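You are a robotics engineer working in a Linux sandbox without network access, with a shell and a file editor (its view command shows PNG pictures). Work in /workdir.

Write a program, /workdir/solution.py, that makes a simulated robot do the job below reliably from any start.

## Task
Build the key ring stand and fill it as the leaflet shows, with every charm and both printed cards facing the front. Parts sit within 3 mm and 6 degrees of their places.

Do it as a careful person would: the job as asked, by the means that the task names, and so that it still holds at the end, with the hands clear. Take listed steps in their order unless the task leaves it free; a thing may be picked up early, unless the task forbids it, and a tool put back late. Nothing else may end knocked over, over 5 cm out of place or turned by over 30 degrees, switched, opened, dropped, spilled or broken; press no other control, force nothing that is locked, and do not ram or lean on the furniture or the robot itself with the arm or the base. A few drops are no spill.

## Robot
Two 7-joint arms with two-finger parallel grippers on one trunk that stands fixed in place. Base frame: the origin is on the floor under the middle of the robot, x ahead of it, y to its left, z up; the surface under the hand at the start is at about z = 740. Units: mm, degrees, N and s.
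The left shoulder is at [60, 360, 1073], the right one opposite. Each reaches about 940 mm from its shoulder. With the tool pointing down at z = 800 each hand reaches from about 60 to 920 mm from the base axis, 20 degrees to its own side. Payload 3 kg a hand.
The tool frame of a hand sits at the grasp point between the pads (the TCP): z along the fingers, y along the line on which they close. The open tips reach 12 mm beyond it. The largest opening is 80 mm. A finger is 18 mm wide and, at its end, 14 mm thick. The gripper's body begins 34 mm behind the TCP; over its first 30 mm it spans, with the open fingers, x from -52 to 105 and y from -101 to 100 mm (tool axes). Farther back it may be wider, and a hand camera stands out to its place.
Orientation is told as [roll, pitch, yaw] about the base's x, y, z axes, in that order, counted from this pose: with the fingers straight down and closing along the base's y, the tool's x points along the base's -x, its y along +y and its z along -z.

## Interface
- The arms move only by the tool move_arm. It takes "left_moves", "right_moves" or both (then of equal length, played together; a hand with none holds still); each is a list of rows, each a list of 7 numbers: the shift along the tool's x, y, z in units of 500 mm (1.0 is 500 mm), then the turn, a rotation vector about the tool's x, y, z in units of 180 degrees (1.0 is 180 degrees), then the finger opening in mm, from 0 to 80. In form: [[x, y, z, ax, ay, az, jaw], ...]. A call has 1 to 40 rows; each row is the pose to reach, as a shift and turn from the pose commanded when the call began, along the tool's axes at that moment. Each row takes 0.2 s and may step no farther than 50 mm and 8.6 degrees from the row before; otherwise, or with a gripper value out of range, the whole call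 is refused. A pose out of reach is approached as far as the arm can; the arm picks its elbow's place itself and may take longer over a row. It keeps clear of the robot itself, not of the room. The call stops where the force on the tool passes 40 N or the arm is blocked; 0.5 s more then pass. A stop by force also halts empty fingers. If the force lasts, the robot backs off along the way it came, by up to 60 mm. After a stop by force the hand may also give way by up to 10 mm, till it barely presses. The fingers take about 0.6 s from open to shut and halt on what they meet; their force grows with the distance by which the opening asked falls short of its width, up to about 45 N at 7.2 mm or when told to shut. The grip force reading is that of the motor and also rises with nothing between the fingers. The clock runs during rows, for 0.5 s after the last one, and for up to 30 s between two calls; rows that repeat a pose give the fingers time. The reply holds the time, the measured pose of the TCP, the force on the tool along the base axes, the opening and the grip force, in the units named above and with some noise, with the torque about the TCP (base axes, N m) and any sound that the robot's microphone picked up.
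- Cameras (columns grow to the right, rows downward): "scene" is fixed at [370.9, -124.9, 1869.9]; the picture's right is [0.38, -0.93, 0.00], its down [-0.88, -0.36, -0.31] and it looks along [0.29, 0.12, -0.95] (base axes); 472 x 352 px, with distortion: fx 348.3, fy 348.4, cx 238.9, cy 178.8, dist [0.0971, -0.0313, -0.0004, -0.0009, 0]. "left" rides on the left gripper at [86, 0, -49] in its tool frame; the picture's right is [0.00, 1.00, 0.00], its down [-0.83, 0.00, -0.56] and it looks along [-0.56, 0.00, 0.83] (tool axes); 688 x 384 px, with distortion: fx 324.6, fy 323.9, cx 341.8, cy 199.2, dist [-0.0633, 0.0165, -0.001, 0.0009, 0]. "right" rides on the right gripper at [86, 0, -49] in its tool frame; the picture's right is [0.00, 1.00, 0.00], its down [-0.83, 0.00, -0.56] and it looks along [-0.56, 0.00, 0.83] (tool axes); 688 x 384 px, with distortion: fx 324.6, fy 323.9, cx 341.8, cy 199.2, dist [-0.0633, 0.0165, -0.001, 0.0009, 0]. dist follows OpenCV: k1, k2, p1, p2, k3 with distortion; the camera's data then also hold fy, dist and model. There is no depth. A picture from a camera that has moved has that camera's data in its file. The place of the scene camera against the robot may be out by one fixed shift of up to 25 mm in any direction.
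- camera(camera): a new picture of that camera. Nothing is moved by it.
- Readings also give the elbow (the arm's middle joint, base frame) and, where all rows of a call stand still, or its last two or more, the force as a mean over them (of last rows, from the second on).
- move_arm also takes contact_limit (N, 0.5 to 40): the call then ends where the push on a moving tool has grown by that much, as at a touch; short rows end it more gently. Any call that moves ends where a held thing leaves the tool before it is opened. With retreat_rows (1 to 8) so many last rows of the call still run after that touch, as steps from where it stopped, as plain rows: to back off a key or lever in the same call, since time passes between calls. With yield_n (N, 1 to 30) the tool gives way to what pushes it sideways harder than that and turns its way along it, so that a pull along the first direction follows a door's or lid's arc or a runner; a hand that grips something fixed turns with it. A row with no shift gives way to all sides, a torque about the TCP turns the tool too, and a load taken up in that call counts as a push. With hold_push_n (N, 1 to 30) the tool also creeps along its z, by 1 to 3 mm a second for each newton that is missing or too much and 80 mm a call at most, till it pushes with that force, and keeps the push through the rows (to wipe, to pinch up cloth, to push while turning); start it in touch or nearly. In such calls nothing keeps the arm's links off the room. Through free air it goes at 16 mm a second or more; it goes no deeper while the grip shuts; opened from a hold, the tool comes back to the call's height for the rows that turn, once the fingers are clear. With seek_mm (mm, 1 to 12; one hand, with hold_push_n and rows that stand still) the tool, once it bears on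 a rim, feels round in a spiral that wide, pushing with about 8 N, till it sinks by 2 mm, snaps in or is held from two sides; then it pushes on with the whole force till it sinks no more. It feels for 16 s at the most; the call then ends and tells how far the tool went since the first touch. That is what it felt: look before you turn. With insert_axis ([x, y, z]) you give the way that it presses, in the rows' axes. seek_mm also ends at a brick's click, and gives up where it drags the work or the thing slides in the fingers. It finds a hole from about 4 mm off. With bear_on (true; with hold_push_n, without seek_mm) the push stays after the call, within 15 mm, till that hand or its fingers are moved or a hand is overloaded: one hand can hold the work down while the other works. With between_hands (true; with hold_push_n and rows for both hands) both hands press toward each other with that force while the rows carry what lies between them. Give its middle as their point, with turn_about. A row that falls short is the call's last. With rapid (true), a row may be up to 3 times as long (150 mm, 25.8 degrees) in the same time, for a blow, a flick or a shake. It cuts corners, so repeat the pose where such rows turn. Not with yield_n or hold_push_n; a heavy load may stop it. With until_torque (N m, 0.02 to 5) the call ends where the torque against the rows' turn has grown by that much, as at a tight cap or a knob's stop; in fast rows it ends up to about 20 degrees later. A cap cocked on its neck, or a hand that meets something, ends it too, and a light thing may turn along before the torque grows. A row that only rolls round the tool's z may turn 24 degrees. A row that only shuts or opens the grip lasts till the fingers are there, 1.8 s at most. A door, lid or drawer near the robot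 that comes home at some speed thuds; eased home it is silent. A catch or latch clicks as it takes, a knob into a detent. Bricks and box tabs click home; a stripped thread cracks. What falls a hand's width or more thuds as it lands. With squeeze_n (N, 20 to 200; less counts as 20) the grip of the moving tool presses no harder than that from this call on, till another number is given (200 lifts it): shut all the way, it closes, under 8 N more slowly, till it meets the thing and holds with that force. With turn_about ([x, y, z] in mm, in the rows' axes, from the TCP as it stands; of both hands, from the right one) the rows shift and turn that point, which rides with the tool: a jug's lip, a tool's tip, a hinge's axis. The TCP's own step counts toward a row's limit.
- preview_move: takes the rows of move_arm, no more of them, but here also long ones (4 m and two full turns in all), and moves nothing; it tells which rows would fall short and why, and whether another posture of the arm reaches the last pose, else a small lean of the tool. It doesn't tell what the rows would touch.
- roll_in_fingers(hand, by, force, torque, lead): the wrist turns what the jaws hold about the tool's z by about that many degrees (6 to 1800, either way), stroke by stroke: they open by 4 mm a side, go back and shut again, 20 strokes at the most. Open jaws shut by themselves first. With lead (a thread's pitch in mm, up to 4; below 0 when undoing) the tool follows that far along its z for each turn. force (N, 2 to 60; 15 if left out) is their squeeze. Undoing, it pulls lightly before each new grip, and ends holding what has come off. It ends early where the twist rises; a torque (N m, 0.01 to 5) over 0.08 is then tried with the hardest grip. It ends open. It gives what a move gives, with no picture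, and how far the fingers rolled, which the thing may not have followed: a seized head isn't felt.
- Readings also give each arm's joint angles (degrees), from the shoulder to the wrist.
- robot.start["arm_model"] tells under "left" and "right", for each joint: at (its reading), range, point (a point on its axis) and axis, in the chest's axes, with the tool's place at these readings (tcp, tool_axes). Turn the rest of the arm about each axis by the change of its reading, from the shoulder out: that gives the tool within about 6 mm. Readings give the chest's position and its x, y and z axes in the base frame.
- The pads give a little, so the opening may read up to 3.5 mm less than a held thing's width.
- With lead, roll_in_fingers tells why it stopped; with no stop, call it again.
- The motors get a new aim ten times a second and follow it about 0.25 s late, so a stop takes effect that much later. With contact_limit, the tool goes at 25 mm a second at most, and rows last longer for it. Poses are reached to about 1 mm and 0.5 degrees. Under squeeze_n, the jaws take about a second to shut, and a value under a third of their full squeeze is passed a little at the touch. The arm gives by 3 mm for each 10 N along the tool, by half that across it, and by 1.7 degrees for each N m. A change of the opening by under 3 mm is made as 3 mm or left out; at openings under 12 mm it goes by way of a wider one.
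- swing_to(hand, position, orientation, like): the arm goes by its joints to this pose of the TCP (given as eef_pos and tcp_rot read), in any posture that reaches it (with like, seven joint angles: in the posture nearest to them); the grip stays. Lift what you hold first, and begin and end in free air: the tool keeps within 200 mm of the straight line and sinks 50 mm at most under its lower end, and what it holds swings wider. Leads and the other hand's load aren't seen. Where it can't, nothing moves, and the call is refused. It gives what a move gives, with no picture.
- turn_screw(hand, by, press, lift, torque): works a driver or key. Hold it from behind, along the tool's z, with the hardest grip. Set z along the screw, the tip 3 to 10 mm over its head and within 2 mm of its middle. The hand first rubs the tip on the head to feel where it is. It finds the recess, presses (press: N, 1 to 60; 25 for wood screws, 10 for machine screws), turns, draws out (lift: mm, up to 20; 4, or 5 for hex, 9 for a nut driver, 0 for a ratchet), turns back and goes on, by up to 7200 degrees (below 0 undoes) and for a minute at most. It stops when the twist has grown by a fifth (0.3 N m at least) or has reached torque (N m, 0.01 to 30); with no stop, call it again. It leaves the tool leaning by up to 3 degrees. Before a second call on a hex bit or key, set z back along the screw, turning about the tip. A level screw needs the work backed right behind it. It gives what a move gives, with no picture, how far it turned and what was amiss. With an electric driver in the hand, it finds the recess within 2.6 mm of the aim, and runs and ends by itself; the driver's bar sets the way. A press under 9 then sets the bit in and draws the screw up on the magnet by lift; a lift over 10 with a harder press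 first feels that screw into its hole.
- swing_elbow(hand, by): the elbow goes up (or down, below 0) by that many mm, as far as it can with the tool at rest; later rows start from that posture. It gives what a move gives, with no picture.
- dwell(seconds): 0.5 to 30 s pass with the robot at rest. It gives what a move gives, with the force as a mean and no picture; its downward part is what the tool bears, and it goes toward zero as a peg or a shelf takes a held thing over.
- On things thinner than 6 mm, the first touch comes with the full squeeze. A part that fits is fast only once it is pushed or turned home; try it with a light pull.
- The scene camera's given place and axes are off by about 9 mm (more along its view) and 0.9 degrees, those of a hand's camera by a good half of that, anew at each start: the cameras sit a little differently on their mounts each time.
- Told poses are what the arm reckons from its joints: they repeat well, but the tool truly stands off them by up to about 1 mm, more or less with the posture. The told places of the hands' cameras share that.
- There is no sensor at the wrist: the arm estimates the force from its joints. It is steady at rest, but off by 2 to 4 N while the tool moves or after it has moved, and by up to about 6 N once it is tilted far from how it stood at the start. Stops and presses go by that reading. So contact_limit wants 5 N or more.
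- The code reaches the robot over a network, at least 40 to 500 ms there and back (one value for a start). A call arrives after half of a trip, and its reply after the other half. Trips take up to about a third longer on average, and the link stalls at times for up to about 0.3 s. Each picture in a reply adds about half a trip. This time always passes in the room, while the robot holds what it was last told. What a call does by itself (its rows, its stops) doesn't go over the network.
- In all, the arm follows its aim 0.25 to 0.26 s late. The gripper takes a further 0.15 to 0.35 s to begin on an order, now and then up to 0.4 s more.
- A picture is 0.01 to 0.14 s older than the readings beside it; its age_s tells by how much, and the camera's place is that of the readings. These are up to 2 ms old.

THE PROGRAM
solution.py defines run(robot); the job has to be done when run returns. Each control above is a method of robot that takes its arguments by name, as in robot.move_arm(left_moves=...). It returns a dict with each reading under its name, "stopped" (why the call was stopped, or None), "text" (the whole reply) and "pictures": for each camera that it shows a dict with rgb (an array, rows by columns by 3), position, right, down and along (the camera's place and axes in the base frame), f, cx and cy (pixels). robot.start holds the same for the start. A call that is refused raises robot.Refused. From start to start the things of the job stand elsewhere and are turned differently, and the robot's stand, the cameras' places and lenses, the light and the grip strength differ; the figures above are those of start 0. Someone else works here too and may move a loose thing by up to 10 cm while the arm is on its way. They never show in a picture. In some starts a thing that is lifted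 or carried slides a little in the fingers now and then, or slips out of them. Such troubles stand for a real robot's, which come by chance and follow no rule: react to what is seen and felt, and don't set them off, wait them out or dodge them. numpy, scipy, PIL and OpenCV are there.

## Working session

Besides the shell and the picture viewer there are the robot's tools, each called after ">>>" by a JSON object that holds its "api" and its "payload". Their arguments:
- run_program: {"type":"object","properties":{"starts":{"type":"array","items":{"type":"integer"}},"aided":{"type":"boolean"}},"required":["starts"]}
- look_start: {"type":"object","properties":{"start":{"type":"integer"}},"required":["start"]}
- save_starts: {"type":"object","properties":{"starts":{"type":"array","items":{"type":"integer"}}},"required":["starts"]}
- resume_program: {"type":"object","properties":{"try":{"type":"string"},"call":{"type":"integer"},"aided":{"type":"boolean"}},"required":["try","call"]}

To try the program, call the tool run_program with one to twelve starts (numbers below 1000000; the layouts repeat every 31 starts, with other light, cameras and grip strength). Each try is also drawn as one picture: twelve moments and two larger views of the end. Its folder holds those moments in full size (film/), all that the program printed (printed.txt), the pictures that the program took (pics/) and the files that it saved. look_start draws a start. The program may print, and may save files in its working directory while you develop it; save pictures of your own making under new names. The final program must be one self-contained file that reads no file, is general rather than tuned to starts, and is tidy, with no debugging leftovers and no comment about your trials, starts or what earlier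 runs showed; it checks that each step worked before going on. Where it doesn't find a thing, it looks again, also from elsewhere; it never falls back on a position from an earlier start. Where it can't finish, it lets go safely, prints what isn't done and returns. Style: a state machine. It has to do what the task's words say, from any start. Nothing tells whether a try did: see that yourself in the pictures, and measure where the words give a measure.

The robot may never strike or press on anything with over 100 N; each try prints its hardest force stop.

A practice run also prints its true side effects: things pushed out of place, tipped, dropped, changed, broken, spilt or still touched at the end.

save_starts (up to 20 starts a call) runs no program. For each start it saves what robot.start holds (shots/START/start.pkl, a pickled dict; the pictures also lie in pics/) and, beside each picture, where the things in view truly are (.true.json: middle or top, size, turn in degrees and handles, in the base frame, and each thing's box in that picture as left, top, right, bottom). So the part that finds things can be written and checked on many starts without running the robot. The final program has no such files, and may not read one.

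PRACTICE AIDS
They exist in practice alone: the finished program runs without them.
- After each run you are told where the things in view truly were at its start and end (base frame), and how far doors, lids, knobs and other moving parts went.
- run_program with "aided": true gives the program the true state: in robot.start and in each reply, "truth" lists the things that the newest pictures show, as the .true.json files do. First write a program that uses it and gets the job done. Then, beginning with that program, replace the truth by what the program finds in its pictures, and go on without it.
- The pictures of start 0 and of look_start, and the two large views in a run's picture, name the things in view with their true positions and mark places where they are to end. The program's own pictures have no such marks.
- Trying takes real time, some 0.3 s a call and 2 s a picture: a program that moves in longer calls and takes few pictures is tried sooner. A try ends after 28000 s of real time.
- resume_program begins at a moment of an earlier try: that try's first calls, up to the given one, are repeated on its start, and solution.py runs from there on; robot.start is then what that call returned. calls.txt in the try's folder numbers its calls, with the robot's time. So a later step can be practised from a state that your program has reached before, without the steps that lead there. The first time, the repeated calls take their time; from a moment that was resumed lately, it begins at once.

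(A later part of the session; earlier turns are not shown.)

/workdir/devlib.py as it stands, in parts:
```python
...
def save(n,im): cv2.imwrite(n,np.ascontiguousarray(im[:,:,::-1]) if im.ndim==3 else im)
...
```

```bash
cd /workdir; sed -n '1490,1830p' solution.py
```

```text
# --------------------------------------------------------------------------- the state machine

LOOSE = [3, 3, 0.7, 0.15, 0.15, 1.0]             # doubts: mm along and degrees about x, y, z
FIXED = [4, 0.01, 0.01, 0.01, 0.01, 0.3]
ON_AN_EDGE = [2, 3, 1, 0.5, 2, 1]
IN_SEAT = [0.8, 0.8, 0.5, 0.3, 0.5, 0.3]
ASKEW = [1.5, 1.5, 3, 2, 2, 1]
IN_FINGERS = [0.6, 0.3, 0.6, 0.15, 0.3, 0.15]
SLID = [4, 0.3, 4, 0.15, 3, 0.15]
CAMERA = [4, 4, 8, 0.5, 0.5, 0.5]
WELL_SEEN, IN_PLACE, SEATED = 0.65, 0.78, 0.55   # share of the edges that a good fit meets: afar, near by, in the stand
CALIBRATED = 0.72                                # that share of the base's edges, once a camera's mount is fitted
MOST_STEPS, MOST_SETBACKS, MOST_FAILURES, MOST_DRAGS, MOST_PUSHES = 800, 15, 30, 12, 24
SEARCH_SPOTS = np.array(list(itertools.product((600.0, 780.0), np.arange(-400, 401, 160.0))))
ALOFT = 1050.0                                   # over this height a hand is clear of everything
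EMPTY = 0.25                                     # opening of shut fingers that hold nothing


class State(Enum):
    SURVEY = "survey"
    CHOOSE = "choose"
    TAKE = "take"
    DRAG = "drag"
    HOIST = "hoist"
    SET_IN = "set_in"
    CHECK = "check"
    PRESS_HOME = "press_home"
    RETREAT = "retreat"
    SEARCH = "search"
    RECOVER = "recover"
    PUSH = "push"
    PICK_UP = "pick_up"
    EXAMINE = "examine"
    REGRIP = "regrip"
    HAND_OVER = "hand_over"
    SET_DOWN = "set_down"
    INSPECT = "inspect"
    FINISH = "finish"


def lean_of(part):
    return CARD_LEAN if part.shape is KEY_RING else 0


def resting_height(part):
    return BOARD_Z - min(low[2] for low, _ in part.shape.bulk)


def levelled(part, place=None):
    """The pose of a part that stands flat on the board at this place, or at its own."""
    place = part.pose if place is None else place
    return pose(*place[:2, 3], resting_height(part), yaw=heading(place))


class Job:
    """Each state is a method that does one step and names the next state."""

    def __init__(self, robot):
        self.arms = self.left, self.right = Arm(robot, "left"), Arm(robot, "right")
        self.refusal = robot.Refused
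        self.parts, self.seats = [], []
        self.missing, self.failed, self.rack_shifts = [], [], []
        self.base = self.rack = self.board = self.table = None
        self.site = self.plan = self.relay = self.just_found = None
        self.setbacks = self.drags = self.pushes = self.tries_to_leave = 0

    def run(self):
        state, steps = State.SURVEY, itertools.count()
        while state is not None:
            try:
                state = getattr(self, state.value)() if next(steps) != MOST_STEPS else State.FINISH
            except (Trouble, self.refusal) as trouble:
                state = self.after_trouble(state, trouble)
        undone = [seat.label for seat in self.seats or leaflet(None) if seat.part is None]
        print("not done: " + ", ".join(undone) if undone else "the stand is built and filled")

    def after_trouble(self, state, trouble):
        """A held part gets a second try and is then put back; an empty hand draws back and plans anew."""
        print(f"{state.value}: {trouble}")
        self.setbacks += 1
        plan = self.plan
        if "blocked" in str(trouble):
            for arm in self.arms:
                arm.lift_elbow()
        if state is State.FINISH:
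            self.tries_to_leave += 1
            return State.FINISH if self.tries_to_leave < 3 else None
        if state is State.SURVEY:
            return State.SURVEY if self.setbacks < 4 else State.FINISH
        if state in (State.CHOOSE, State.INSPECT) or self.setbacks > MOST_SETBACKS:
            return State.FINISH
        if state in (State.CHECK, State.PRESS_HOME, State.RECOVER):
            return State.RECOVER if state is State.RECOVER else State.CHECK
        if not plan.part.held:
            self.failed.append(plan.key)
            plan.part.misses += state is State.PICK_UP
            return State.CHOOSE if state is State.RETREAT else State.RETREAT
        if plan.arm.gap < EMPTY:
            return State.RECOVER
        plan.attempts += 1
        if state in (State.PICK_UP, State.EXAMINE, State.REGRIP, State.HAND_OVER, State.SET_DOWN):
            return State.REGRIP if plan.attempts < 3 else State.SET_DOWN
        if plan.attempts == 1 and plan.part.shape in CARDS:
            return State.EXAMINE
        if plan.attempts == 2:
            self.failed.append(plan.key)
            plan.seat = plan.part.origin
        return State.SET_IN if plan.attempts < 5 else State.SET_DOWN

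    # ---- getting about

    def travel(self, arm, goal, jaw=None):
        """Brings the arm to the goal, with the other one out of its way."""
        holding = self.held_by(arm) is not None
        self.park(self.other(arm))
        if arm.jams > 1 or (not holding and (abs(arm.joints[2]) > 33 or lies_low(arm.aim) or lies_low(goal))):
            self.park(arm)
        if not holding and lies_low(goal) and not arm.swing(raised(goal, OVER_LOW)):
            raise Trouble("the hand cannot get down so low")
        arm.move(*plan_route(arm, self.parts, goal, arm.gap if holding else max(arm.gap, jaw or 0)), jaw=jaw)

    def rise(self, arm):
        """Brings the arm up into free air; from an awkward posture it goes by the joints."""
        if arm.aim[2, 3] > ALOFT:
            return
        low = lies_low(arm.aim)
        if low and arm.jams < 2:
            arm.move((raised(arm.aim, OVER_LOW), CAREFUL))
        if not ((low or arm.jams > 1) and arm.swing(arm.rest)):
            arm.move(*plan_route(arm, self.parts, tool(640, 240 * arm.sign, ALOFT + 10), arm.gap))

    def park(self, arm):
        """Going by the joints also undoes the elbow's creeping sideways as the wrist turns to and fro."""
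        if distance_between(arm.aim, arm.rest) > 20:
            self.rise(arm)
            if not arm.swing(arm.rest):
                arm.move((arm.rest, FAST))

    def other(self, arm):
        return self.right if arm is self.left else self.left

    def held_by(self, arm):
        return next((part for part in self.parts if part.carrier is arm.grasp), None)

    def family(self, part):
        return [other for other in self.parts if other.rides_on(part)]

    # ---- measuring

    def add(self, *arguments, **named):
        self.parts.append(Part(*arguments, **named))
        return self.parts[-1]

    def measure(self, picture, root):
        """Fits a loose thing and what stands on it anew; tells whether it is still about where it was."""
        before = root.local
        if root.shape is RAIL and tilt(before) > 4:
            doubt = ON_AN_EDGE
        else:
            doubt, root.local = LOOSE, levelled(root)
        fit([picture], self.parts, {root: doubt})
        self.just_found = None
        if support([picture], self.parts, self.family(root), play=1.0) >= IN_PLACE - 0.15 * root.refound:
            root.refound = 0
            return True
        root.local = before
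        self.missing = [part for part in self.loose() if part.shape is root.shape]
        return False

    def loose(self):
        """The things on the board that are still needed."""
        return [part for part in self.parts if part.carrier is None and not part.fallen
                and (part.shape in (BASE, RAIL) or len(self.family(part)) > 1)]

    def refit(self, picture, part, near, far):
        """Fits a part that has some play, near where it was and farther off; returns how good either fit is.

        The second one is kept only if it is plainly the better.
        """
        before, qualities, places = part.local, [], []
        seen = self.family(part) if part.shape is None else [part]
        for doubt, search in ((near, False), (far, True)):
            part.local = before
            fit([picture], self.parts, {part: doubt}, search=search)
            qualities.append(support([picture], self.parts, seen))
            places.append(part.local)
        part.local = places[qualities[1] > qualities[0] + 0.15]
        return qualities

    def seen_pose(self, picture, part):
        """Where one picture shows a part that stands in a seat, and how well."""
        nominal = part.local
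        quality = max(self.refit(picture, part, IN_SEAT, ASKEW))
        seen, part.local = part.pose, nominal
        return seen, quality

    def locate(self, pictures, part, region, last_known=False):
        """Searches the region for a missing thing, perhaps at its last place first; tells whether it was found."""
        others = [other.pose for other in self.parts if other.shape is part.shape and other not in self.missing]
        before = part.local

        def free(place):
            return not any((np.abs((inv(other) @ place)[:2, 3]) < (20, 200)).all() for other in others)

        def guesses():
            if last_known:
                yield levelled(part), IN_PLACE
            for guess in candidates(pictures, PATTERNS[part.shape], region, 5):
                yield guess, WELL_SEEN

        for guess, enough in guesses():
            if free(guess) and settle(pictures, self.parts, part, guess) >= enough and free(part.pose):
                self.missing.remove(part)
                return True
        part.local = before
        return False

    # ---- states

    def survey(self):
        """Looks over the table, calibrates both cameras on the kit, and finds every part."""
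        pictures = {arm: [] for arm in self.arms}
        shift = (0, 35, -35)[self.setbacks % 3]
        for x, aside, z, yaw in ((540, 270, 1040, 0), (690, 175, 1010, 50), (690, 175, 1010, -20),
                                 (690, 175, 1010, -90), (690, 175, 1010, -160)):
            paths = {}
            for arm in self.arms:
                goal, arm.jaw = tool(x + shift, aside * arm.sign - 25, z - shift / 2, yaw=yaw * arm.sign), 14
                paths[arm] = arm.path((goal, FAST)) + [goal]
            drive(paths)
            for arm in self.arms:
                pictures[arm].append(arm.look())
        self.parts = []
        self.base = self.add("base", BASE, np.eye(4))
        if not any(self.find_base(picture, pictures) for pair in zip(*pictures.values()) for picture in pair):
            raise Trouble("the base is not to be seen")
        self.find_kit(pictures)
        for arm in self.arms:
            roots = {part: LOOSE for part in self.parts if part.shape in (BASE, HOLDER, RACK)}
            for root in roots:
                root.local = levelled(root)
            if overhang(self.board, [self.base.pose])[0] > 16:
                roots[self.base] = ASKEW
            fit(pictures[arm], self.parts, roots, CAMERA, search=False)
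        self.tell_colours(pictures[self.left])
        self.table = self.add("table", TABLE, RACK_TO_TABLE @ pose(*self.rack.pose[:3, 3]))
        fit(pictures[self.left], self.parts, {self.table: FIXED, self.board: LOOSE})
        self.left.wall = self.table.pose[1, 3]
        self.site = building_site(self.base, self.board, self.parts, self.left)
        self.seats = leaflet(self.base)
        return State.CHOOSE

    def find_base(self, first, pictures):
        """Takes the likeliest place in one picture, and fits the base and each camera's mount from there."""
        first.arm.mount = first.arm.told_mount
        guess = candidates([first], PATTERNS[BASE], KIT_AREA, 1)[0]
        for arm in self.arms:
            self.base.local, arm.mount = guess, arm.told_mount
            fit(pictures[arm], self.parts, {self.base: [4, 4, 0.3, 0.05, 0.05, 1.5]}, CAMERA)
            if settle(pictures[arm], self.parts, self.base, self.base.local) < CALIBRATED:
                return False
        return True

    def find_kit(self, pictures):
        holder = self.add("parts holder", HOLDER, np.eye(4))
        for y in (90, 20):
            self.add("side", SIDE, pose(0, y), holder)
        self.add("post", POST, pose(0, -60, yaw=90), holder)
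        self.rack = self.add("card rack", RACK, np.eye(4))
        cards = [("sign", SIGN, 0), ("price card", PRICE_CARD, 0)] + 12 * [("key ring", KEY_RING, CARD_LEAN)]
        for (name, shape, lean), (x, y, _) in zip(cards, RACK_SLOTS):
            self.add(name, shape, pose(x, y, 2), self.rack, lean)
        self.missing = [holder, self.rack, *(self.add("rail", RAIL, np.eye(4)) for _ in STEPS)]
        for part in list(self.missing):
            order = self.arms if part is self.rack else self.arms[::-1]
            if not any(self.locate(pictures[arm], part, KIT_AREA) for arm in order):
                raise Trouble(f"the {part.name} is not to be seen")
        self.board = self.add("board", BOARD, levelled(self.rack) @ RACK_TO_BOARD)

    def tell_colours(self, pictures):
        """Names each key ring after the colour of its card; there are three of each."""
        rings = [part for part in self.parts if part.shape is KEY_RING]
        colours = [face_colour(pictures, self.parts, ring) for ring in rings]
        if any(colour is None for colour in colours):
            raise Trouble("not every key ring is to be seen")
        names = [name for name in CARD_COLOURS for _ in STEPS]
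        misfit = np.linalg.norm(np.array(colours)[:, None] - [CARD_COLOURS[name] for name in names], axis=2)
        for ring, index in zip(rings, linear_sum_assignment(misfit ** 2)[1]):
            ring.name = names[index]

    def due(self):
        """The empty seats that wait for no other."""
        return [seat for seat in self.seats
                if seat.part is None and all(earlier.part or earlier.put_off for earlier in seat.after)]

    def choose(self):
        """Picks the next errand; a card that cannot be had for now is put off."""
        due = self.due()
        if not due:
            return State.INSPECT
        if self.base_is_caught():
            due = [min(due, key=lambda seat: seat.pose[0, 3] if seat.wants == "side" else np.inf)]
        self.plan = next(filter(None, self.plans(due)), None)
        if self.plan is None:
            seat = next((seat for seat in due if not seat.put_off), due[0])
            if seat.put_off or seat.wants in ("side", "post", "rail"):
                raise Trouble(f"no way to put in the {seat.label}")
            print(f"the {seat.label} has to wait")
            seat.put_off = True
            return State.CHOOSE
        if not self.plan.part.fallen:
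            return State.TAKE
        if self.plan.part is not self.just_found:
            return State.RECOVER
        return State.PUSH if isinstance(self.plan, Push) else State.PICK_UP

    def plans(self, due):
        """Plans for the next errand, the most direct kind first; None where there is none of a kind."""
        def best(options):
            return best_plan(self.parts, options, self.failed)

        def rescues(parts):
            for part in parts:
                yield best(transfers(self.arms, [part], [seat for seat in due if seat.wants == part.name]))
                yield best(pick_ups(self.arms, self.parts, part))
                yield part.shape in CARDS and best(scoops(self.arms, self.parts, part))

        offered = {seat: self.offered_for(seat) for seat in due}
        tidy = {seat: [part for part in parts if not part.fallen] for seat, parts in offered.items()}
        fallen = [part for part in self.parts if part.fallen and any(part in parts for parts in offered.values())]
        cards = [part for part in fallen if part.shape in CARDS]
        yield len(self.family(self.base)) == 2 and self.plan_for_base(4, 10)
        yield from rescues(part for part in fallen if part.misses < 2)
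        for name, seat in {seat.wants: seat for seat in due}.items():
            yield best(transfers(self.arms, tidy[seat], [seat for seat in due if seat.wants == name]))
            outside = [part for part in tidy[seat] if part.root is not self.base]
            yield best(transfers(self.arms, outside, halfway([seat])))
        yield any(tidy.values()) and self.plan_for_base(2.5, 6)
        yield any(part.root is self.rack for parts in tidy.values() for part in parts) and self.drag_rack(-35, 0)
        yield from (best(transfers(self.arms, parts, [None])) for parts in tidy.values())
        if self.pushes < MOST_PUSHES:
```

```bash
cd /workdir; sed -n '1830,2322p' solution.py
```

```text
        if self.pushes < MOST_PUSHES:
            yield from (best(pushes(self.arms, self.parts, card, self.rack, self.table.pose[0, 3])) for card in cards)
        yield from map(self.plan_for_room, cards)
        yield from rescues(part for part in fallen if part.misses >= 2)

    def base_is_caught(self):
        return overhang(self.board, [self.base.pose])[0] > 16 and self.base.pose[0, 3] < self.site[0] - 12

    def plan_for_base(self, degrees, distance):
        """The base is turned to face the robot and drawn near."""
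        (x, y), yaw = self.base.pose[:2, 3], heading(self.base.pose)
        if abs(yaw) < degrees and np.linalg.norm(self.site - (x, y)) < distance:
            return None
        if self.base_is_caught():
            return self.drag_base([level_way((x, y, yaw), (x + 40, y, yaw))])
        return self.drag_base(ways_to_site(self.base, self.board, self.parts, self.site))

    def plan_for_room(self, card):
        """The rack is drawn aside to make room for the hand at a card that lies at its end."""
        return 0 < self.rack.pose[1, 3] - RACK_END - card.middle[1] < 70 and self.drag_rack(0, 28)

    def drag_rack(self, dx, dy):
        """A card near its middle serves as a handle; each shift is made only once."""
        if (dx, dy) in self.rack_shifts:
            return None
        self.rack_shifts.append((dx, dy))
        (x, y), yaw = self.rack.pose[:2, 3], heading(self.rack.pose)
        cards = sorted(self.family(self.rack)[1:], key=lambda card: abs(np.cross(card.local[:3, 3], (dx, dy, 0))[2]))
        return plan_drag(self.arms, self.parts, cards[:6], [level_way((x, y, yaw), (x + dx, y + dy, yaw))])

    def drag_base(self, ways):
        """A side or a rail serves as a handle."""
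        handles = [part for part in self.family(self.base) if part.shape in (SIDE, RAIL)]
        plan = plan_drag(self.arms, self.parts, handles, ways) if self.drags < MOST_DRAGS else None
        self.drags += plan is not None
        return plan

    def offered_for(self, seat):
        """The parts that could go into a seat; one that waits in the stand for a new grip comes first."""
        seated = [other.part for other in self.seats]
        offered = [part for part in self.parts if part.name == seat.wants and part not in seated]
        return [part for part in offered if part.root is self.base] or offered

    def take(self):
        """Looks at the part from close by, grips it and, unless it is a handle, lifts it out."""
        plan = self.plan
        arm, part, planned = plan.arm, plan.part, plan.taking
        self.travel(arm, backed_off(planned, 30), jaw=plan.opening)
        picture = arm.look()
        if not self.measure(picture, part.root):
            return State.SEARCH
        if distance_between(plan.taking, planned) > 5 or angle_between(plan.taking, planned) > 3:
            return State.CHOOSE
        target = plan.taking
        firm = part if part.shape in (SIDE, POST, RAIL) else part.carrier
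        if firm.carrier is not None:
            target = self.seen_pose(picture, firm)[0] @ inv(firm.pose) @ target
        part.origin = self.place_of(part)
        self.close_on(plan, target)
        if plan.drag:
            return State.HOIST if part.root is self.base and self.base_is_caught() else State.DRAG
        self.book(plan, target)
        arm.move((raised(target, SEAT_DEPTH + HOVER), SLOW))
        return State.SET_IN if plan.seat else State.REGRIP

    def close_on(self, plan, target):
        arm, play = plan.arm, 1.35 + plan.part.fallen * plan.grip.width / 4
        entry = plan.entry if plan.sweep else target
        arm.move((backed_off(entry, 20), CAREFUL), (entry, SLOW))
        arm.move(jaw=0)
        if plan.sweep:
            arm.move(*((place, CREEP) for place in plan.sweep[1:]), (raised(target, 4), CREEP))
        if arm.gap < EMPTY or abs(arm.gap + 0.65 - plan.grip.width) > play:
            raise Trouble(f"the fingers did not close on the {plan.part.name}")

    def book(self, plan, target):
        """From now on the part counts as held by the plan's arm, whose fingers have shut near the target."""
        local = inv(plan.grip.pose)
        local[[0, 2], 3] += (inv(plan.arm.pose) @ target)[[0, 2], 3]
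        plan.arm.grasp.local = np.eye(4)
        plan.part.put(local, plan.arm.grasp)
        self.plan = replace(plan, turn=0)

    def place_of(self, part):
        """A seat that stands for the place where a part is now."""
        label = f"{part.name} in its former place"
        if part.carrier is None:
            return Seat(label, part.name, levelled(part))
        return Seat(label, part.name, part.local @ tipped(-part.lean), Seat(label, "", None, part=part.carrier))

    def drag(self):
        """Slides a carrier over the board by the part that stands in it, a stretch at a time."""
        arm, carrier, way = self.plan.arm, self.plan.part.root, self.plan.drag
        square, gap = inv(levelled(carrier)) @ arm.aim, arm.gap
        hold, twisted = raised(square, 2), False
        while way and arm.gap < gap + 10:
            count = 2 if twisted else 4
            place, way = way[:count][-1], way[count:]
            if arm.margin(place @ hold) < 0:
                break
            arm.move((place @ hold, SLOW))
            carrier.local = place
            if twisted or arm.gap > gap + 0.6:
                self.follow_twist(arm, carrier, square, arm.gap - gap)
                hold, twisted = inv(carrier.pose) @ arm.aim, arm.gap > gap + 0.6
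            if np.linalg.norm(arm.force[:2]) > 12:
                break
        return self.end_drag(arm, carrier)

    def hoist(self):
        """Feet that hang over the board's edge would catch on it: the handle, canted in its slot, lifts them."""
        arm, start = self.plan.arm, self.plan.arm.aim
        foot = pose(*self.plan.part.pose[:3, 3]) @ pose(z=-SEAT_DEPTH / 2)
        canted = foot @ pose(pitch=7.5) @ inv(foot) @ start
        shift = self.plan.drag[-1] @ inv(self.base.pose)
        arm.move((canted, CREEP), (raised(canted, 5), CREEP), (shift @ raised(canted, 5), SLOW), (shift @ start, CREEP))
        self.base.local = self.plan.drag[-1]
        return self.end_drag(arm, self.base)

    def end_drag(self, arm, carrier):
        self.let_go(self.plan)
        if self.measure(arm.look(), carrier):
            return State.CHOOSE
        self.missing = self.loose()
        return State.SEARCH

    def follow_twist(self, arm, carrier, hold, pried):
        """A dragged thing lags behind by as much as it pries the fingers open; a picture tells which way."""
        picture, results = arm.look(), []
        for way in (1, -1):
            carrier.local = levelled(carrier, arm.pose @ pose(yaw=way * (1.5 + 3.1 * max(pried, 0))) @ inv(hold))
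            fit([picture], self.parts, {carrier: [4, 4, 1, 0.5, 0.5, 2]})
            results.append((support([picture], self.parts, [carrier], play=1.0), carrier.local))
        carrier.local = levelled(carrier, max(results, key=lambda result: result[0])[1])

    def let_go(self, plan, by=30):
        plan.arm.move(jaw=max(plan.opening, min(plan.arm.gap + 5, 80)))
        plan.arm.move((backed_off(plan.arm.aim, by), CAREFUL))

    def set_in(self):
        """Carries the held part over its seat, measures both, feels the part in and lets it go."""
        arm, part, seat = self.plan.arm, self.plan.part, self.plan.seat
        host, before = seat.host and seat.host.part, seat.pose
        self.travel(arm, raised(seat.pose @ inv(arm.grasp.local @ part.local), seat.depth + HOVER))
        picture = self.look_holding(arm)
        if host and not self.measure(picture, host.root):
            return State.SEARCH
        if distance_between(seat.pose, before) > 5:
            return State.SET_IN
        target = self.seen_pose(picture, host)[0] @ seat.local if host and host.carrier else seat.pose
        unmoved, slid = self.refit(picture, arm.grasp, IN_FINGERS, SLID)
        if part.shape in CARDS and not self.plan.examined and unmoved < max(0.62, slid - 0.07):
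            return State.EXAMINE
        if part.shape not in CARDS and max(unmoved, slid) < IN_PLACE:
            near = arm.grasp.local
            if find_in_fingers(picture, self.parts, part, 12) < max(unmoved, slid) + 0.1:
                arm.grasp.local = near
        goal = target @ inv(arm.grasp.local @ part.local)
        if not self.feel_in(self.plan, goal):
            arm.move((raised(goal, seat.depth + HOVER), SLOW))
            raise Trouble(f"the {seat.label} does not go in")
        part.put(seat.local, host, lean_of(part))
        self.let_go(self.plan)
        return State.CHECK

    def look_holding(self, arm, *watched):
        picture = arm.look(*watched)
        if self.plan.part.held and self.plan.arm.gap < EMPTY:
            raise Trouble(f"the {self.plan.part.name} is gone from the fingers")
        return picture

    def feel_in(self, plan, goal):
        """Lowers the part a little past the rim, circles there until it sinks, and pushes it home."""
        def height():
            return arm.pose[2, 3] - goal[2, 3]

        arm, seat = plan.arm, plan.seat
        arm.move((raised(goal, seat.depth + 2.5), SLOW))
        aim = pose(*(arm.aim - arm.pose)[:2, 3] / 2) @ goal
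        pressing = raised(aim, seat.depth - 5.5)
        arm.move((pressing, CREEP))
        for radius in plan.handling.circles:
            if seat.depth - 3.8 < height() < seat.depth + 2:
                drive({arm: [pose(yaw=angle) @ pose(radius) @ pose(yaw=-angle) @ pressing
                             for angle in range(0, 361, 45)] + [pressing]})
        if height() <= seat.depth - 3.8:
            for push in (2.5, 6) if not seat.drop else (-seat.drop,):
                arm.move((raised(aim, -push), CREEP))
                if height() < 2:
                    break
            may_have_slid = plan.attempts or plan.part.shape in CARDS
            if height() < seat.drop + 2.5 or (may_have_slid and height() < seat.depth / 2):
                arm.move((raised(aim, height() - 0.3), SLOW))
                return True
        return False

    def check(self):
        """Makes sure from a picture that the part sits in its seat; for a card only one from the front will do."""
        arm, part, seat = self.plan.arm, self.plan.part, self.plan.seat
        if seat is part.origin and part.root is not self.base:
            return State.CHOOSE
        if part.shape in CARDS or self.astray(arm.look(), [part]):
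            picture = self.front_view(arm, part.middle[2])
            astray = self.astray(picture, [part])
            self.relay = next(filter(None, self.plans_for_rails(picture)), None)
            if self.relay or astray:
                return State.PRESS_HOME if self.relay else State.RECOVER
        self.tick_off(seat, part)
        return State.CHOOSE

    def plans_for_rails(self, picture):
        """A card that meets the rim can lever the rail's far end off its side; a card there then serves as a handle."""
        for seat in self.seats:
            rail, cards = seat.part, [part for part in self.parts if seat.part and part.carrier is seat.part]
            if seat.wants == "rail" and cards and rail.misses < 4:
                seen, quality = self.seen_pose(picture, rail)
                lifts = {card: ((seen - rail.pose) @ card.local)[2, 3] for card in cards}
                for card in sorted(cards, key=lifts.get, reverse=True):
                    if quality > WELL_SEEN and lifts[card] > 4.5:
                        plan = best_plan(self.parts, transfers(self.arms, [card], [None]), self.failed)
                        yield plan and replace(plan, seat=seat)

    def press_home(self):
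        """Leads the lifted end of a rail back over its side, and pushes it down."""
        plan, arm, rail = self.relay, self.relay.arm, self.relay.seat.part
        rail.misses += 1
        self.travel(arm, backed_off(plan.taking, 40), jaw=plan.opening)
        picture = arm.look()
        self.measure(picture, self.base)
        try:
            self.close_on(plan, self.seen_pose(picture, rail)[0] @ inv(rail.pose) @ plan.taking)
            self.feel_in(plan, plan.taking)
        finally:
            self.let_go(plan, 40)
        return State.CHECK

    def tick_off(self, seat, part):
        if seat in self.due():
            seat.part = part
            print(f"{seat.label} is in")

    def front_view(self, arm, height):
        """A picture of the stand from the front that shows what is at this height."""
        view = levelled(self.base) @ tool(-170, 0, max(230, height - DECK_Z + 130), pitch=-25)
        self.travel(arm, arm.within_reach(view))
        return arm.look()

    def astray(self, picture, parts):
        """Those parts of the stand that the picture does not show in their seats."""
        self.measure(picture, self.base)
        sights = [(part, *self.seen_pose(picture, part)) for part in parts]
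        return [part for part, seen, quality in sights if quality < SEATED
                or distance_between(seen, part.pose) > 3.5 or angle_between(seen, part.pose) > 5]

    def retreat(self):
        """Takes an empty hand back from whatever it met; a part that was not between the fingers is looked for."""
        missed = self.plan.arm.jaw == 0 and not self.plan.drag
        self.let_go(self.plan)
        return State.RECOVER if missed else State.CHOOSE

    def search(self):
        """Looks for things that are no longer where they were, first near those places, then all over."""
        pictures, sought = [], list(self.missing)
        holding = self.plan.arm if self.held_by(self.plan.arm) else None
        for attempt, (back, aside, yaw) in enumerate(((50, 0, 0), (0, 60, -90), (120, 120, -45), (120, -120, 0))):
            seen_from = []
            for x, y in sorted((part.pose[:2, 3] for part in self.missing), key=lambda place: place[1]):
                if all(abs(y - other) > 150 for other in seen_from):
                    seen_from.append(y)
                    arm = holding or (self.left if y > -100 else self.right)
                    view = tool(x - back, y + aside * arm.sign, 1080 if holding else 1030, yaw=yaw * arm.sign)
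                    self.travel(arm, arm.within_reach(view))
                    pictures.append(self.look_holding(arm))
            for part in list(self.missing):
                near = np.clip(part.pose[:2, 3] + [[-130], [130]], *KIT_AREA)
                self.locate(pictures, part, near if attempt < 2 else KIT_AREA, last_known=True)
            if not self.missing:
                self.just_found = None
                for part in sought:
                    part.refound += 1
                return State.SET_IN if holding else State.CHOOSE
        raise Trouble(f"the {self.missing[0].name} is not to be found")

    def recover(self):
        """Looks for a fallen part: where it was last, where it came from and was to go, and then all over."""
        part = self.plan.part
        seats = [seat for seat in (part.origin, self.plan.seat) if seat and seat.host]
        expected = [seat.pose @ tipped(lean_of(part)) for seat in seats] + [part.pose]
        last, origin = part.middle[:2], part.origin.pose[:2, 3]
        back = np.clip(origin - last, -40, 40) if part.held else 0
        part.put(part.pose, None, fallen=True)
        others, seen_from = [other for other in self.parts if other is not part], []
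        for spot in (last + back, origin, *(place[:2, 3] for place in expected), *SEARCH_SPOTS):
            if all(np.linalg.norm(spot - other) > 70 for other in seen_from):
                seen_from.append(spot)
                if self.find_near(spot, part, others, expected):
                    break
        else:
            print(f"the {part.name} is not to be found")
            self.parts = others
            return State.CHOOSE
        self.just_found = part
        if isinstance(self.plan, Push) and np.linalg.norm(part.middle[:2] - last) > 0.7 * self.plan.length:
            self.failed.append(self.plan.key)
        for seat, place in zip(seats, expected):
            right_way_round = part.shape not in CARDS or angle_between(place, part.pose) < 30
            if part.shape.coincide(place, part.pose, 4) and right_way_round:
                part.put(seat.local, seat.host.part, lean_of(part))
                self.tick_off(seat, part)
        return State.CHOOSE

    def find_near(self, spot, part, others, expected):
        """Looks at a spot from four sides; tells whether the fallen part lies there."""
        arm, size, pictures = self.left if spot[1] > -100 else self.right, np.ptp(part.shape.points, axis=0).max(), []
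        part.local = pose(z=-ENDLESS)
        for yaw in (65, -20, -105, -190):
            view = arm.within_reach(tool(*spot, 940 if size < 150 else 1000, yaw=yaw * arm.sign))
            while view[2, 3] < ALOFT and room(obstacles(others), [view], 14)[0] < 20:
                view = arm.within_reach(raised(view, 15))
            self.travel(arm, view, jaw=14)
            pictures.append(arm.look())
        self.measure_around(pictures, others)
        reach = 100 + size / 2
        region = np.array([[*(spot - reach), TABLE_Z - 12], [*(spot + reach), 1000]])
        found = find_fallen(pictures, self.parts, part, region, expected) >= WELL_SEEN
        if found and part.shape in CARDS:
            face_forward(part, sum(lettering(picture, self.parts, part) for picture in pictures))
        return found

    def measure_around(self, pictures, parts):
        """Fits anew what the pictures show of the loose things; one that has been knocked away is sought."""
        roots = [part for part in parts if part.carrier is None]
        for root in roots:
            standing = root.shape in PATTERNS and not root.fallen
            if standing and 0 < support(pictures, parts, [root], 1.0, 400) < WELL_SEEN:
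                self.missing = [root]
                self.locate(pictures, root, np.clip(root.pose[:2, 3] + [[-130], [130]], *KIT_AREA), last_known=True)
            elif root.shape in (BASE, HOLDER, RACK):
                root.local = levelled(root)
        fit(pictures, parts, {root: FIXED if root is self.table else LOOSE for root in roots}, search=False)

    def push(self):
        """Feels for the floor behind a card, and slides the card along with the finger tips."""
        plan, self.just_found = self.plan, None
        arm, start, end = plan.arm, plan.sweep[0], plan.sweep[-1]
        self.pushes, plan.part.misses = self.pushes + 1, 0
        self.travel(arm, raised(start, 30), jaw=plan.opening)
        arm.look()
        arm.move((raised(start, 5), SLOW), (raised(start, -3.5), CREEP))
        felt = arm.pose[2, 3] - start[2, 3]
        skim = 0.6 if start[2, 3] > RACK_TOP - 4 else -0.3     # tips that rub on the rack would take it along
        height, back = felt + skim if felt > -2.3 else 0.0, pose(*(6 * unit((start - end)[:3, 3])))
        arm.move((raised(start, height), CREEP), (raised(end, height), SLOW))
        plan.part.local = back @ end @ inv(start) @ plan.part.local
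        arm.move((back @ raised(end, 4), SLOW), (back @ raised(end, 30), CAREFUL))
        return State.RECOVER

    def pick_up(self):
        """Takes a fallen part as it lies."""
        plan, self.just_found = self.plan, None
        target = plan.taking
        self.travel(plan.arm, backed_off(plan.entry, 45 if lies_low(target) else 30), jaw=plan.opening)
        plan.arm.look()
        self.close_on(plan, target)
        self.book(plan, target)
        plan.arm.move((raised(target, SEAT_DEPTH + HOVER), SLOW))
        return State.EXAMINE if plan.part.shape in CARDS else State.REGRIP

    def examine(self):
        """Shows both faces of a held card to the other camera, to tell its place in the fingers and its front."""
        arm, part = self.plan.arm, self.plan.part
        looker, shown = self.other(arm), MEETING @ tool(y=60 * arm.sign, roll=-50 * arm.sign)
        view = tool(pitch=-30, yaw=90 * arm.sign)
        view[:3, 3] = apply(shown, np.array([0, 0, 30])) - apply(view @ looker.mount, np.array([0, 0, 190]))
        self.park(looker)
        self.rise(arm)
        counts, places, colours = 0, [], []
        for spin in (0, 180):
            if not (arm.swing(shown @ pose(yaw=spin)) and (spin or looker.swing(view))):
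                raise Trouble(f"the {part.name} cannot be shown to the other hand")
            picture = self.look_holding(looker, arm)
            find_in_fingers(picture, self.parts, part, 96)
            if support([picture], self.parts, [part], play=1.0) < WELL_SEEN:
                raise Trouble(f"the {part.name} is not to be made out in the fingers")
            counts = counts + lettering(picture, self.parts, part)
            places.append(to_vector(arm.grasp.local))
            colours.append(face_colour([picture], self.parts, part))
        arm.grasp.local = from_vector(np.mean(places, axis=0))
        face_forward(part, counts)
        if part.shape is KEY_RING and all(colour is not None for colour in colours):
            self.sort_out(part, np.mean(colours, axis=0))
        self.plan.examined = True
        looker.move((backed_off(view, 60), FAST))
        return State.REGRIP

    def sort_out(self, ring, colour):
        """What was picked up may be a neighbour that the fallen key ring knocked out; the two then swap names."""
        misfit = {name: np.linalg.norm(colour - usual) for name, usual in CARD_COLOURS.items()}
        name = min(misfit, key=misfit.get)
        alike = [part for part in self.family(self.rack) if part.name == name]
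        if alike and misfit[name] < misfit[ring.name] / 2.5:
            other = min(alike, key=lambda part: distance_between(part.pose, ring.origin.pose))
            ring.name, other.name = name, ring.name
            ring.origin, other.origin = self.place_of(other), ring.origin
            other.put(other.pose, None, fallen=True)

    def regrip(self):
        """Goes on to the seat if the grip allows that; otherwise the other hand is to take the part over."""
        plan, part = self.plan, self.plan.part
        plan = self.plan = replace(plan, grip=Grip(inv(part.pose) @ plan.arm.pose, plan.grip.width, 0))
        due = [seat for seat in self.due() if seat.wants == part.name] or [part.origin]
        for seats in (due, halfway(due)):
            setting = best_plan(self.parts, settings(plan, seats), self.failed)
            if setting:
                self.plan = replace(setting, attempts=plan.attempts, examined=plan.examined)
                self.book(self.plan, plan.arm.pose)
                self.park(self.other(plan.arm))
                if plan.arm.aim[2, 3] > ALOFT:
                    seated = setting.seat.pose @ setting.grip.pose
                    plan.arm.swing(plan.arm.within_reach(raised(seated, MEETING[2, 3] - seated[2, 3])))
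                return State.SET_IN
        self.relay = plan_hand_over(plan, self.arms, self.parts, due + halfway(due), self.failed)
        if self.relay is None or len(self.failed) > MOST_FAILURES:
            raise Trouble(f"no way to grip the {part.name} anew")
        return State.HAND_OVER

    def hand_over(self):
        """Both hands meet in free air, and the empty one takes the part from the other."""
        giving, taking = self.plan, self.relay
        self.failed.append(taking.key)
        self.park(taking.arm)
        self.rise(giving.arm)
        for place in meetings(giving, taking):
            aside = pose(y=STAND_OFF * giving.arm.sign) @ place @ giving.hold
            if giving.arm.swing(aside) and taking.arm.swing(place @ backed_off(taking.hold, STAND_OFF)):
                break
        else:
            raise Trouble(f"the hands cannot meet at the {giving.part.name}")
        giving.arm.move((place @ giving.hold, CAREFUL))
        try:
            taking.arm.move((backed_off(taking.taking, 30), CAREFUL), jaw=taking.opening)
            self.look_holding(taking.arm, giving.arm)
            target = taking.taking
            self.close_on(taking, target)
            self.book(replace(taking, attempts=giving.attempts), target)
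        finally:
            self.let_go(taking if self.plan is giving else giving, STAND_OFF)
        return State.REGRIP

    def inspect(self):
        """Looks the finished stand over from the front; a card that is not in its seat after all is sought again."""
        doubted = [seat.part for seat in self.seats]
        for height in (DECK_Z, DECK_Z + 200):
            doubted = self.astray(self.front_view(self.left, height), doubted)
        for seat in self.seats:
            if seat.part in doubted and seat.part.shape in CARDS and self.setbacks < MOST_SETBACKS:
                self.plan, seat.part = replace(self.plan, part=seat.part, seat=seat), None
                self.setbacks += 4
                return State.RECOVER
        for part in doubted:
            print(f"a {part.name} may not be fully home")
        return State.FINISH

    def set_down(self):
        """Lays a part that is held in a way that leads nowhere on a free spot, to take it anew from there."""
        arm, part = self.plan.arm, self.plan.part
        hold, solids = inv(arm.pose) @ part.pose, obstacles(self.parts, arm)
        height, load = 4 + max(apply(hold, part.shape.points)[:, 2].max(), 12), [(hold, part.shape.bulk)]
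        for floor in (BOARD_Z, DECK_Z, DECK_Z + 45):
            spots = [self.board.pose @ tool(x, y, floor - BOARD_Z + height, yaw=yaw)
                     for x in range(-110, 111, 20) for y in range(-380, 381, 40) for yaw in (0, 90)]
            spots = [spot for spot in spots if arm.margin(spot) > 10]
            clear = room(solids, spots, arm.gap + 12, load) > 2
            if clear.any():
                break
        spot = spots[(room(solids, [raised(spot, 15) for spot in spots], 80, load) + 100 * clear).argmax()]
        self.rise(arm)
        self.travel(arm, raised(spot, HOVER))
        arm.move((spot, CREEP))
        arm.aim = arm.pose
        part.put(part.pose, None, fallen=True)
        self.let_go(self.plan)
        return State.RECOVER

    def finish(self):
        if self.plan and self.plan.part.held:
            self.set_down()
        for arm in self.arms:
            self.park(arm)


def run(robot):
    Job(robot).run()
```

```bash
cd /workdir; python - <<'E'
import numpy as np,cv2
from PIL import Image
d='runs/054_start305/pics/'
names=['416_left','422_left','433_left','438_right','445_right','450_left','453_left','461_right','471_right','476_left','480_left','485_left']
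ims=[]
for n in names:
    im=np.ascontiguousarray(np.array(Image.open(d+n+'.png').convert('RGB'))[::-1,::-1])
    im=cv2.resize(im,(516,288))
    cv2.putText(im,n,(5,20),0,.7,(255,255,0),2);ims.append(im)
Image.fromarray(np.vstack([np.hstack(ims[i:i+3]) for i in range(0,len(ims),3)])).save('v/x.png')
E
```

```text
(no output)
```

View /workdir/v/x.png

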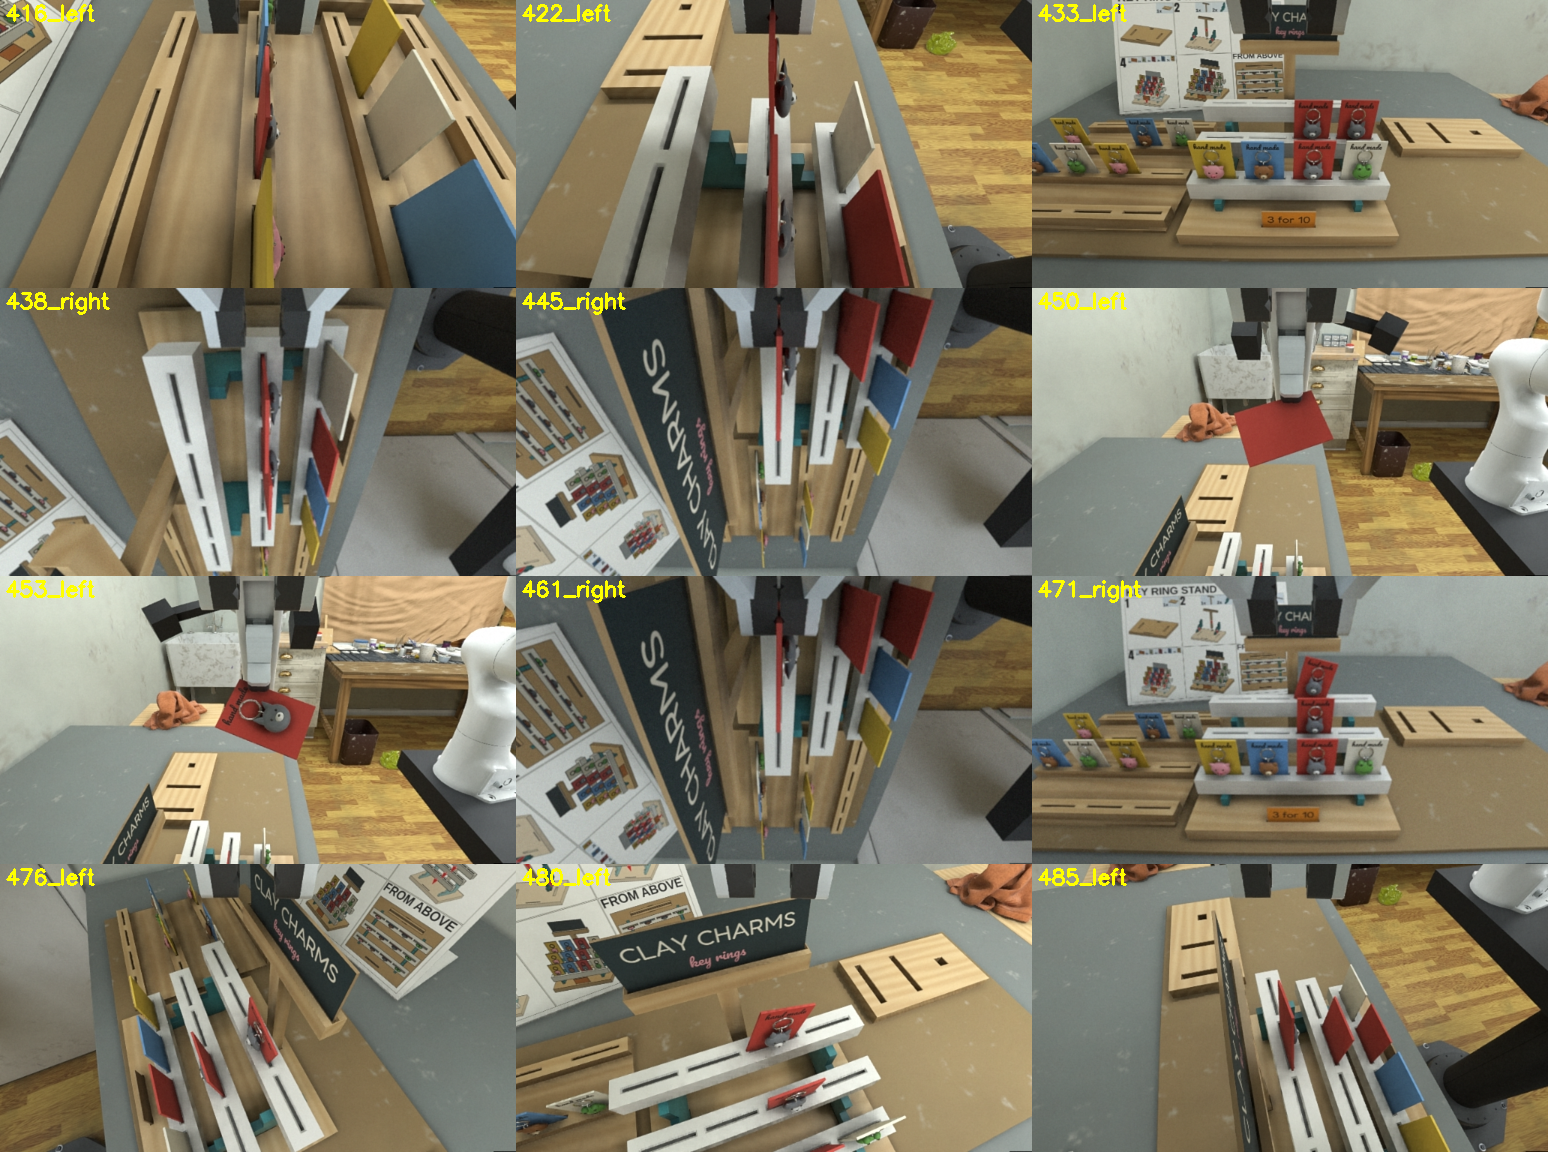

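```bash
cd /workdir; python - <<'E'
import numpy as np,cv2
from PIL import Image
d='runs/054_start305/pics/'
names=['471_right','488_left','566_left','633_left','674_left','685_right','704_left','713_left','722_left','740_left','759_left','777_left','796_left','808_left','823_right']
ims=[]
for n in names:
    im=np.ascontiguousarray(np.array(Image.open(d+n+'.png').convert('RGB'))[::-1,::-1])
    im=cv2.resize(im,(516,288))
    cv2.putText(im,n,(5,20),0,.7,(255,255,0),2);ims.append(im)
Image.fromarray(np.vstack([np.hstack(ims[i:i+3]) for i in range(0,len(ims),3)])).save('v/x.png')
E
cat runs/054_start305/pics/445_right.json; echo; cat runs/054_start305/pics/461_right.json; echo; cat runs/054_start305/pics/438_right.json; echo; cat rp.py; cat mk.py
```

```text
{"position": [708.7, -77.1, 1027.9], "right": [1.0, 0.0016, -0.0046], "down": [-0.0014, -0.8129, -0.5825], "along": [-0.0046, 0.5825, -0.8129], "f": 324.6, "cx": 341.8, "cy": 199.2, "fy": 323.9, "dist": [-0.0633, 0.0165, -0.001, 0.0009, 0], "model": "radial", "age_s": 0.097}
{"position": [707.9, -77.3, 1027.5], "right": [1.0, 0.0039, 0.0038], "down": [0.0055, -0.8194, -0.5733], "along": [0.0009, 0.5733, -0.8194], "f": 324.6, "cx": 341.8, "cy": 199.2, "fy": 323.9, "dist": [-0.0633, 0.0165, -0.001, 0.0009, 0], "model": "radial", "age_s": 0.115}
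{"position": [658.5, -165.6, 979.7], "right": [0.9999, -0.0097, -0.0026], "down": [-0.0094, -0.8107, -0.5854], "along": [0.0035, 0.5854, -0.8108], "f": 324.6, "cx": 341.8, "cy": 199.2, "fy": 323.9, "dist": [-0.0633, 0.0165, -0.001, 0.0009, 0], "model": "radial", "age_s": 0.117}
# offline replay of a logged run with the current sources
from devlib import *
def load(d): return pickle.load(open(d+'/log.pkl','rb'))
exec(open('/workdir/dev_tail.py').read().split('_fit, _support = fit')[0].replace("globals().items()","list(globals().items())"))
import builtins;print=builtins.print
class Dummy:
    Refused=KeyError
    def __init__(s,start): s.start=start
def job_at(L,call):
    job=Job(Dummy(L['log'][0][2]));_restore(job,L['snaps'][call]);return job
def reply(L,call): return L['log'][call-L['offset']][2]
def picture(L,job,call):
    side=L['log'][call-L['offset']][1]['camera'];arm=job.left if side=='left' else job.right
    for c in range(call,L['offset'],-1):
        if L['log'][c-L['offset']][0]!='camera': arm.read(reply(L,c));break
    return Picture(reply(L,call)['pictures'][side],arm)
def resurvey(L):
    """survey with the current sources from the logged pictures"""
    class Rep:
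        Refused=KeyError
        def __init__(s): s.start=L['log'][0][2];s.i=0
        def __getattr__(s,name):
            def f(**k):
                while True:
                    s.i+=1;n,a,r=L['log'][s.i]
                    if n==name: return r
            return f
    job=Job(Rep());job.survey();return job
def gam(im,g=.7): return (255*(im/255.)**g).astype(np.uint8)
def both(p,parts,s,crop=None,only=None):
    a=overlay(p,parts,s=s,crop=crop,only=only);r=overlay(p,parts,s=s,crop=crop,only=[Part('',SIDE,pose(z=1e5))])
    return gam(np.hstack([r,a]) if a.shape[1]<=900 else np.vstack([r,a]))
restore=_restore;snapshot=_snapshot
def last_pictures(L,job,c,n=4):
    cs=[k for k in range(L['offset']+1,c+1) if L['log'][k-L['offset']][0]=='camera'][-n:]
    return [picture(L,job,k) for k in cs]
class Replay:
    """returns the logged replies, by kind, from a call on"""
    Refused=KeyError
    def __init__(s,L,call): s.L,s.i,s.start=L,call-L['offset'],L['log'][0][2]
    def __getattr__(s,name):
        def f(**k):
            while True:
                s.i+=1;n,a,r=s.L['log'][s.i]
                if n==name: return r
        return f
def replay_job(L,call):
    job=Job(Replay(L,call));_restore(job,L['snaps'][call]);return job
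"""mk.py [final] | [stop N] [resume RUNDIR CALL] [hook FILE]"""
import sys,glob,pickle,base64
src=''.join(open(f).read() for f in sorted(glob.glob('/workdir/src/[a-y]_*.py')))
a=sys.argv[1:]
if 'final' not in a:
    cfg=''
    if 'stop' in a: cfg+=f"_STOP_AFTER = {a[a.index('stop')+1]}\n"
    if 'hook' in a: cfg+=open(a[a.index('hook')+1]).read()+'\n'
    if 'resume' in a:
        d,c=a[a.index('resume')+1:][:2];L=pickle.load(open(d+'/log.pkl','rb'))
        print('snapshots at',list(L['snaps']))
        st=dict(L['log'][0][2]);st['pictures']={k:{kk:vv for kk,vv in v.items() if kk!='rgb'} for k,v in st['pictures'].items()}
        if 'scene' in a: L['snaps'][int(c)]=pickle.load(open(a[a.index('scene')+1],'rb'))[1]
        cfg+='_RESUME = %r\n'%base64.b64encode(pickle.dumps(dict(start=st,snap=L['snaps'][int(c)],call=int(c)))).decode()
    src+=open('/workdir/dev_tail.py').read().replace('#CONFIG\n',cfg)
open('/workdir/solution.py','w').write(src)
```

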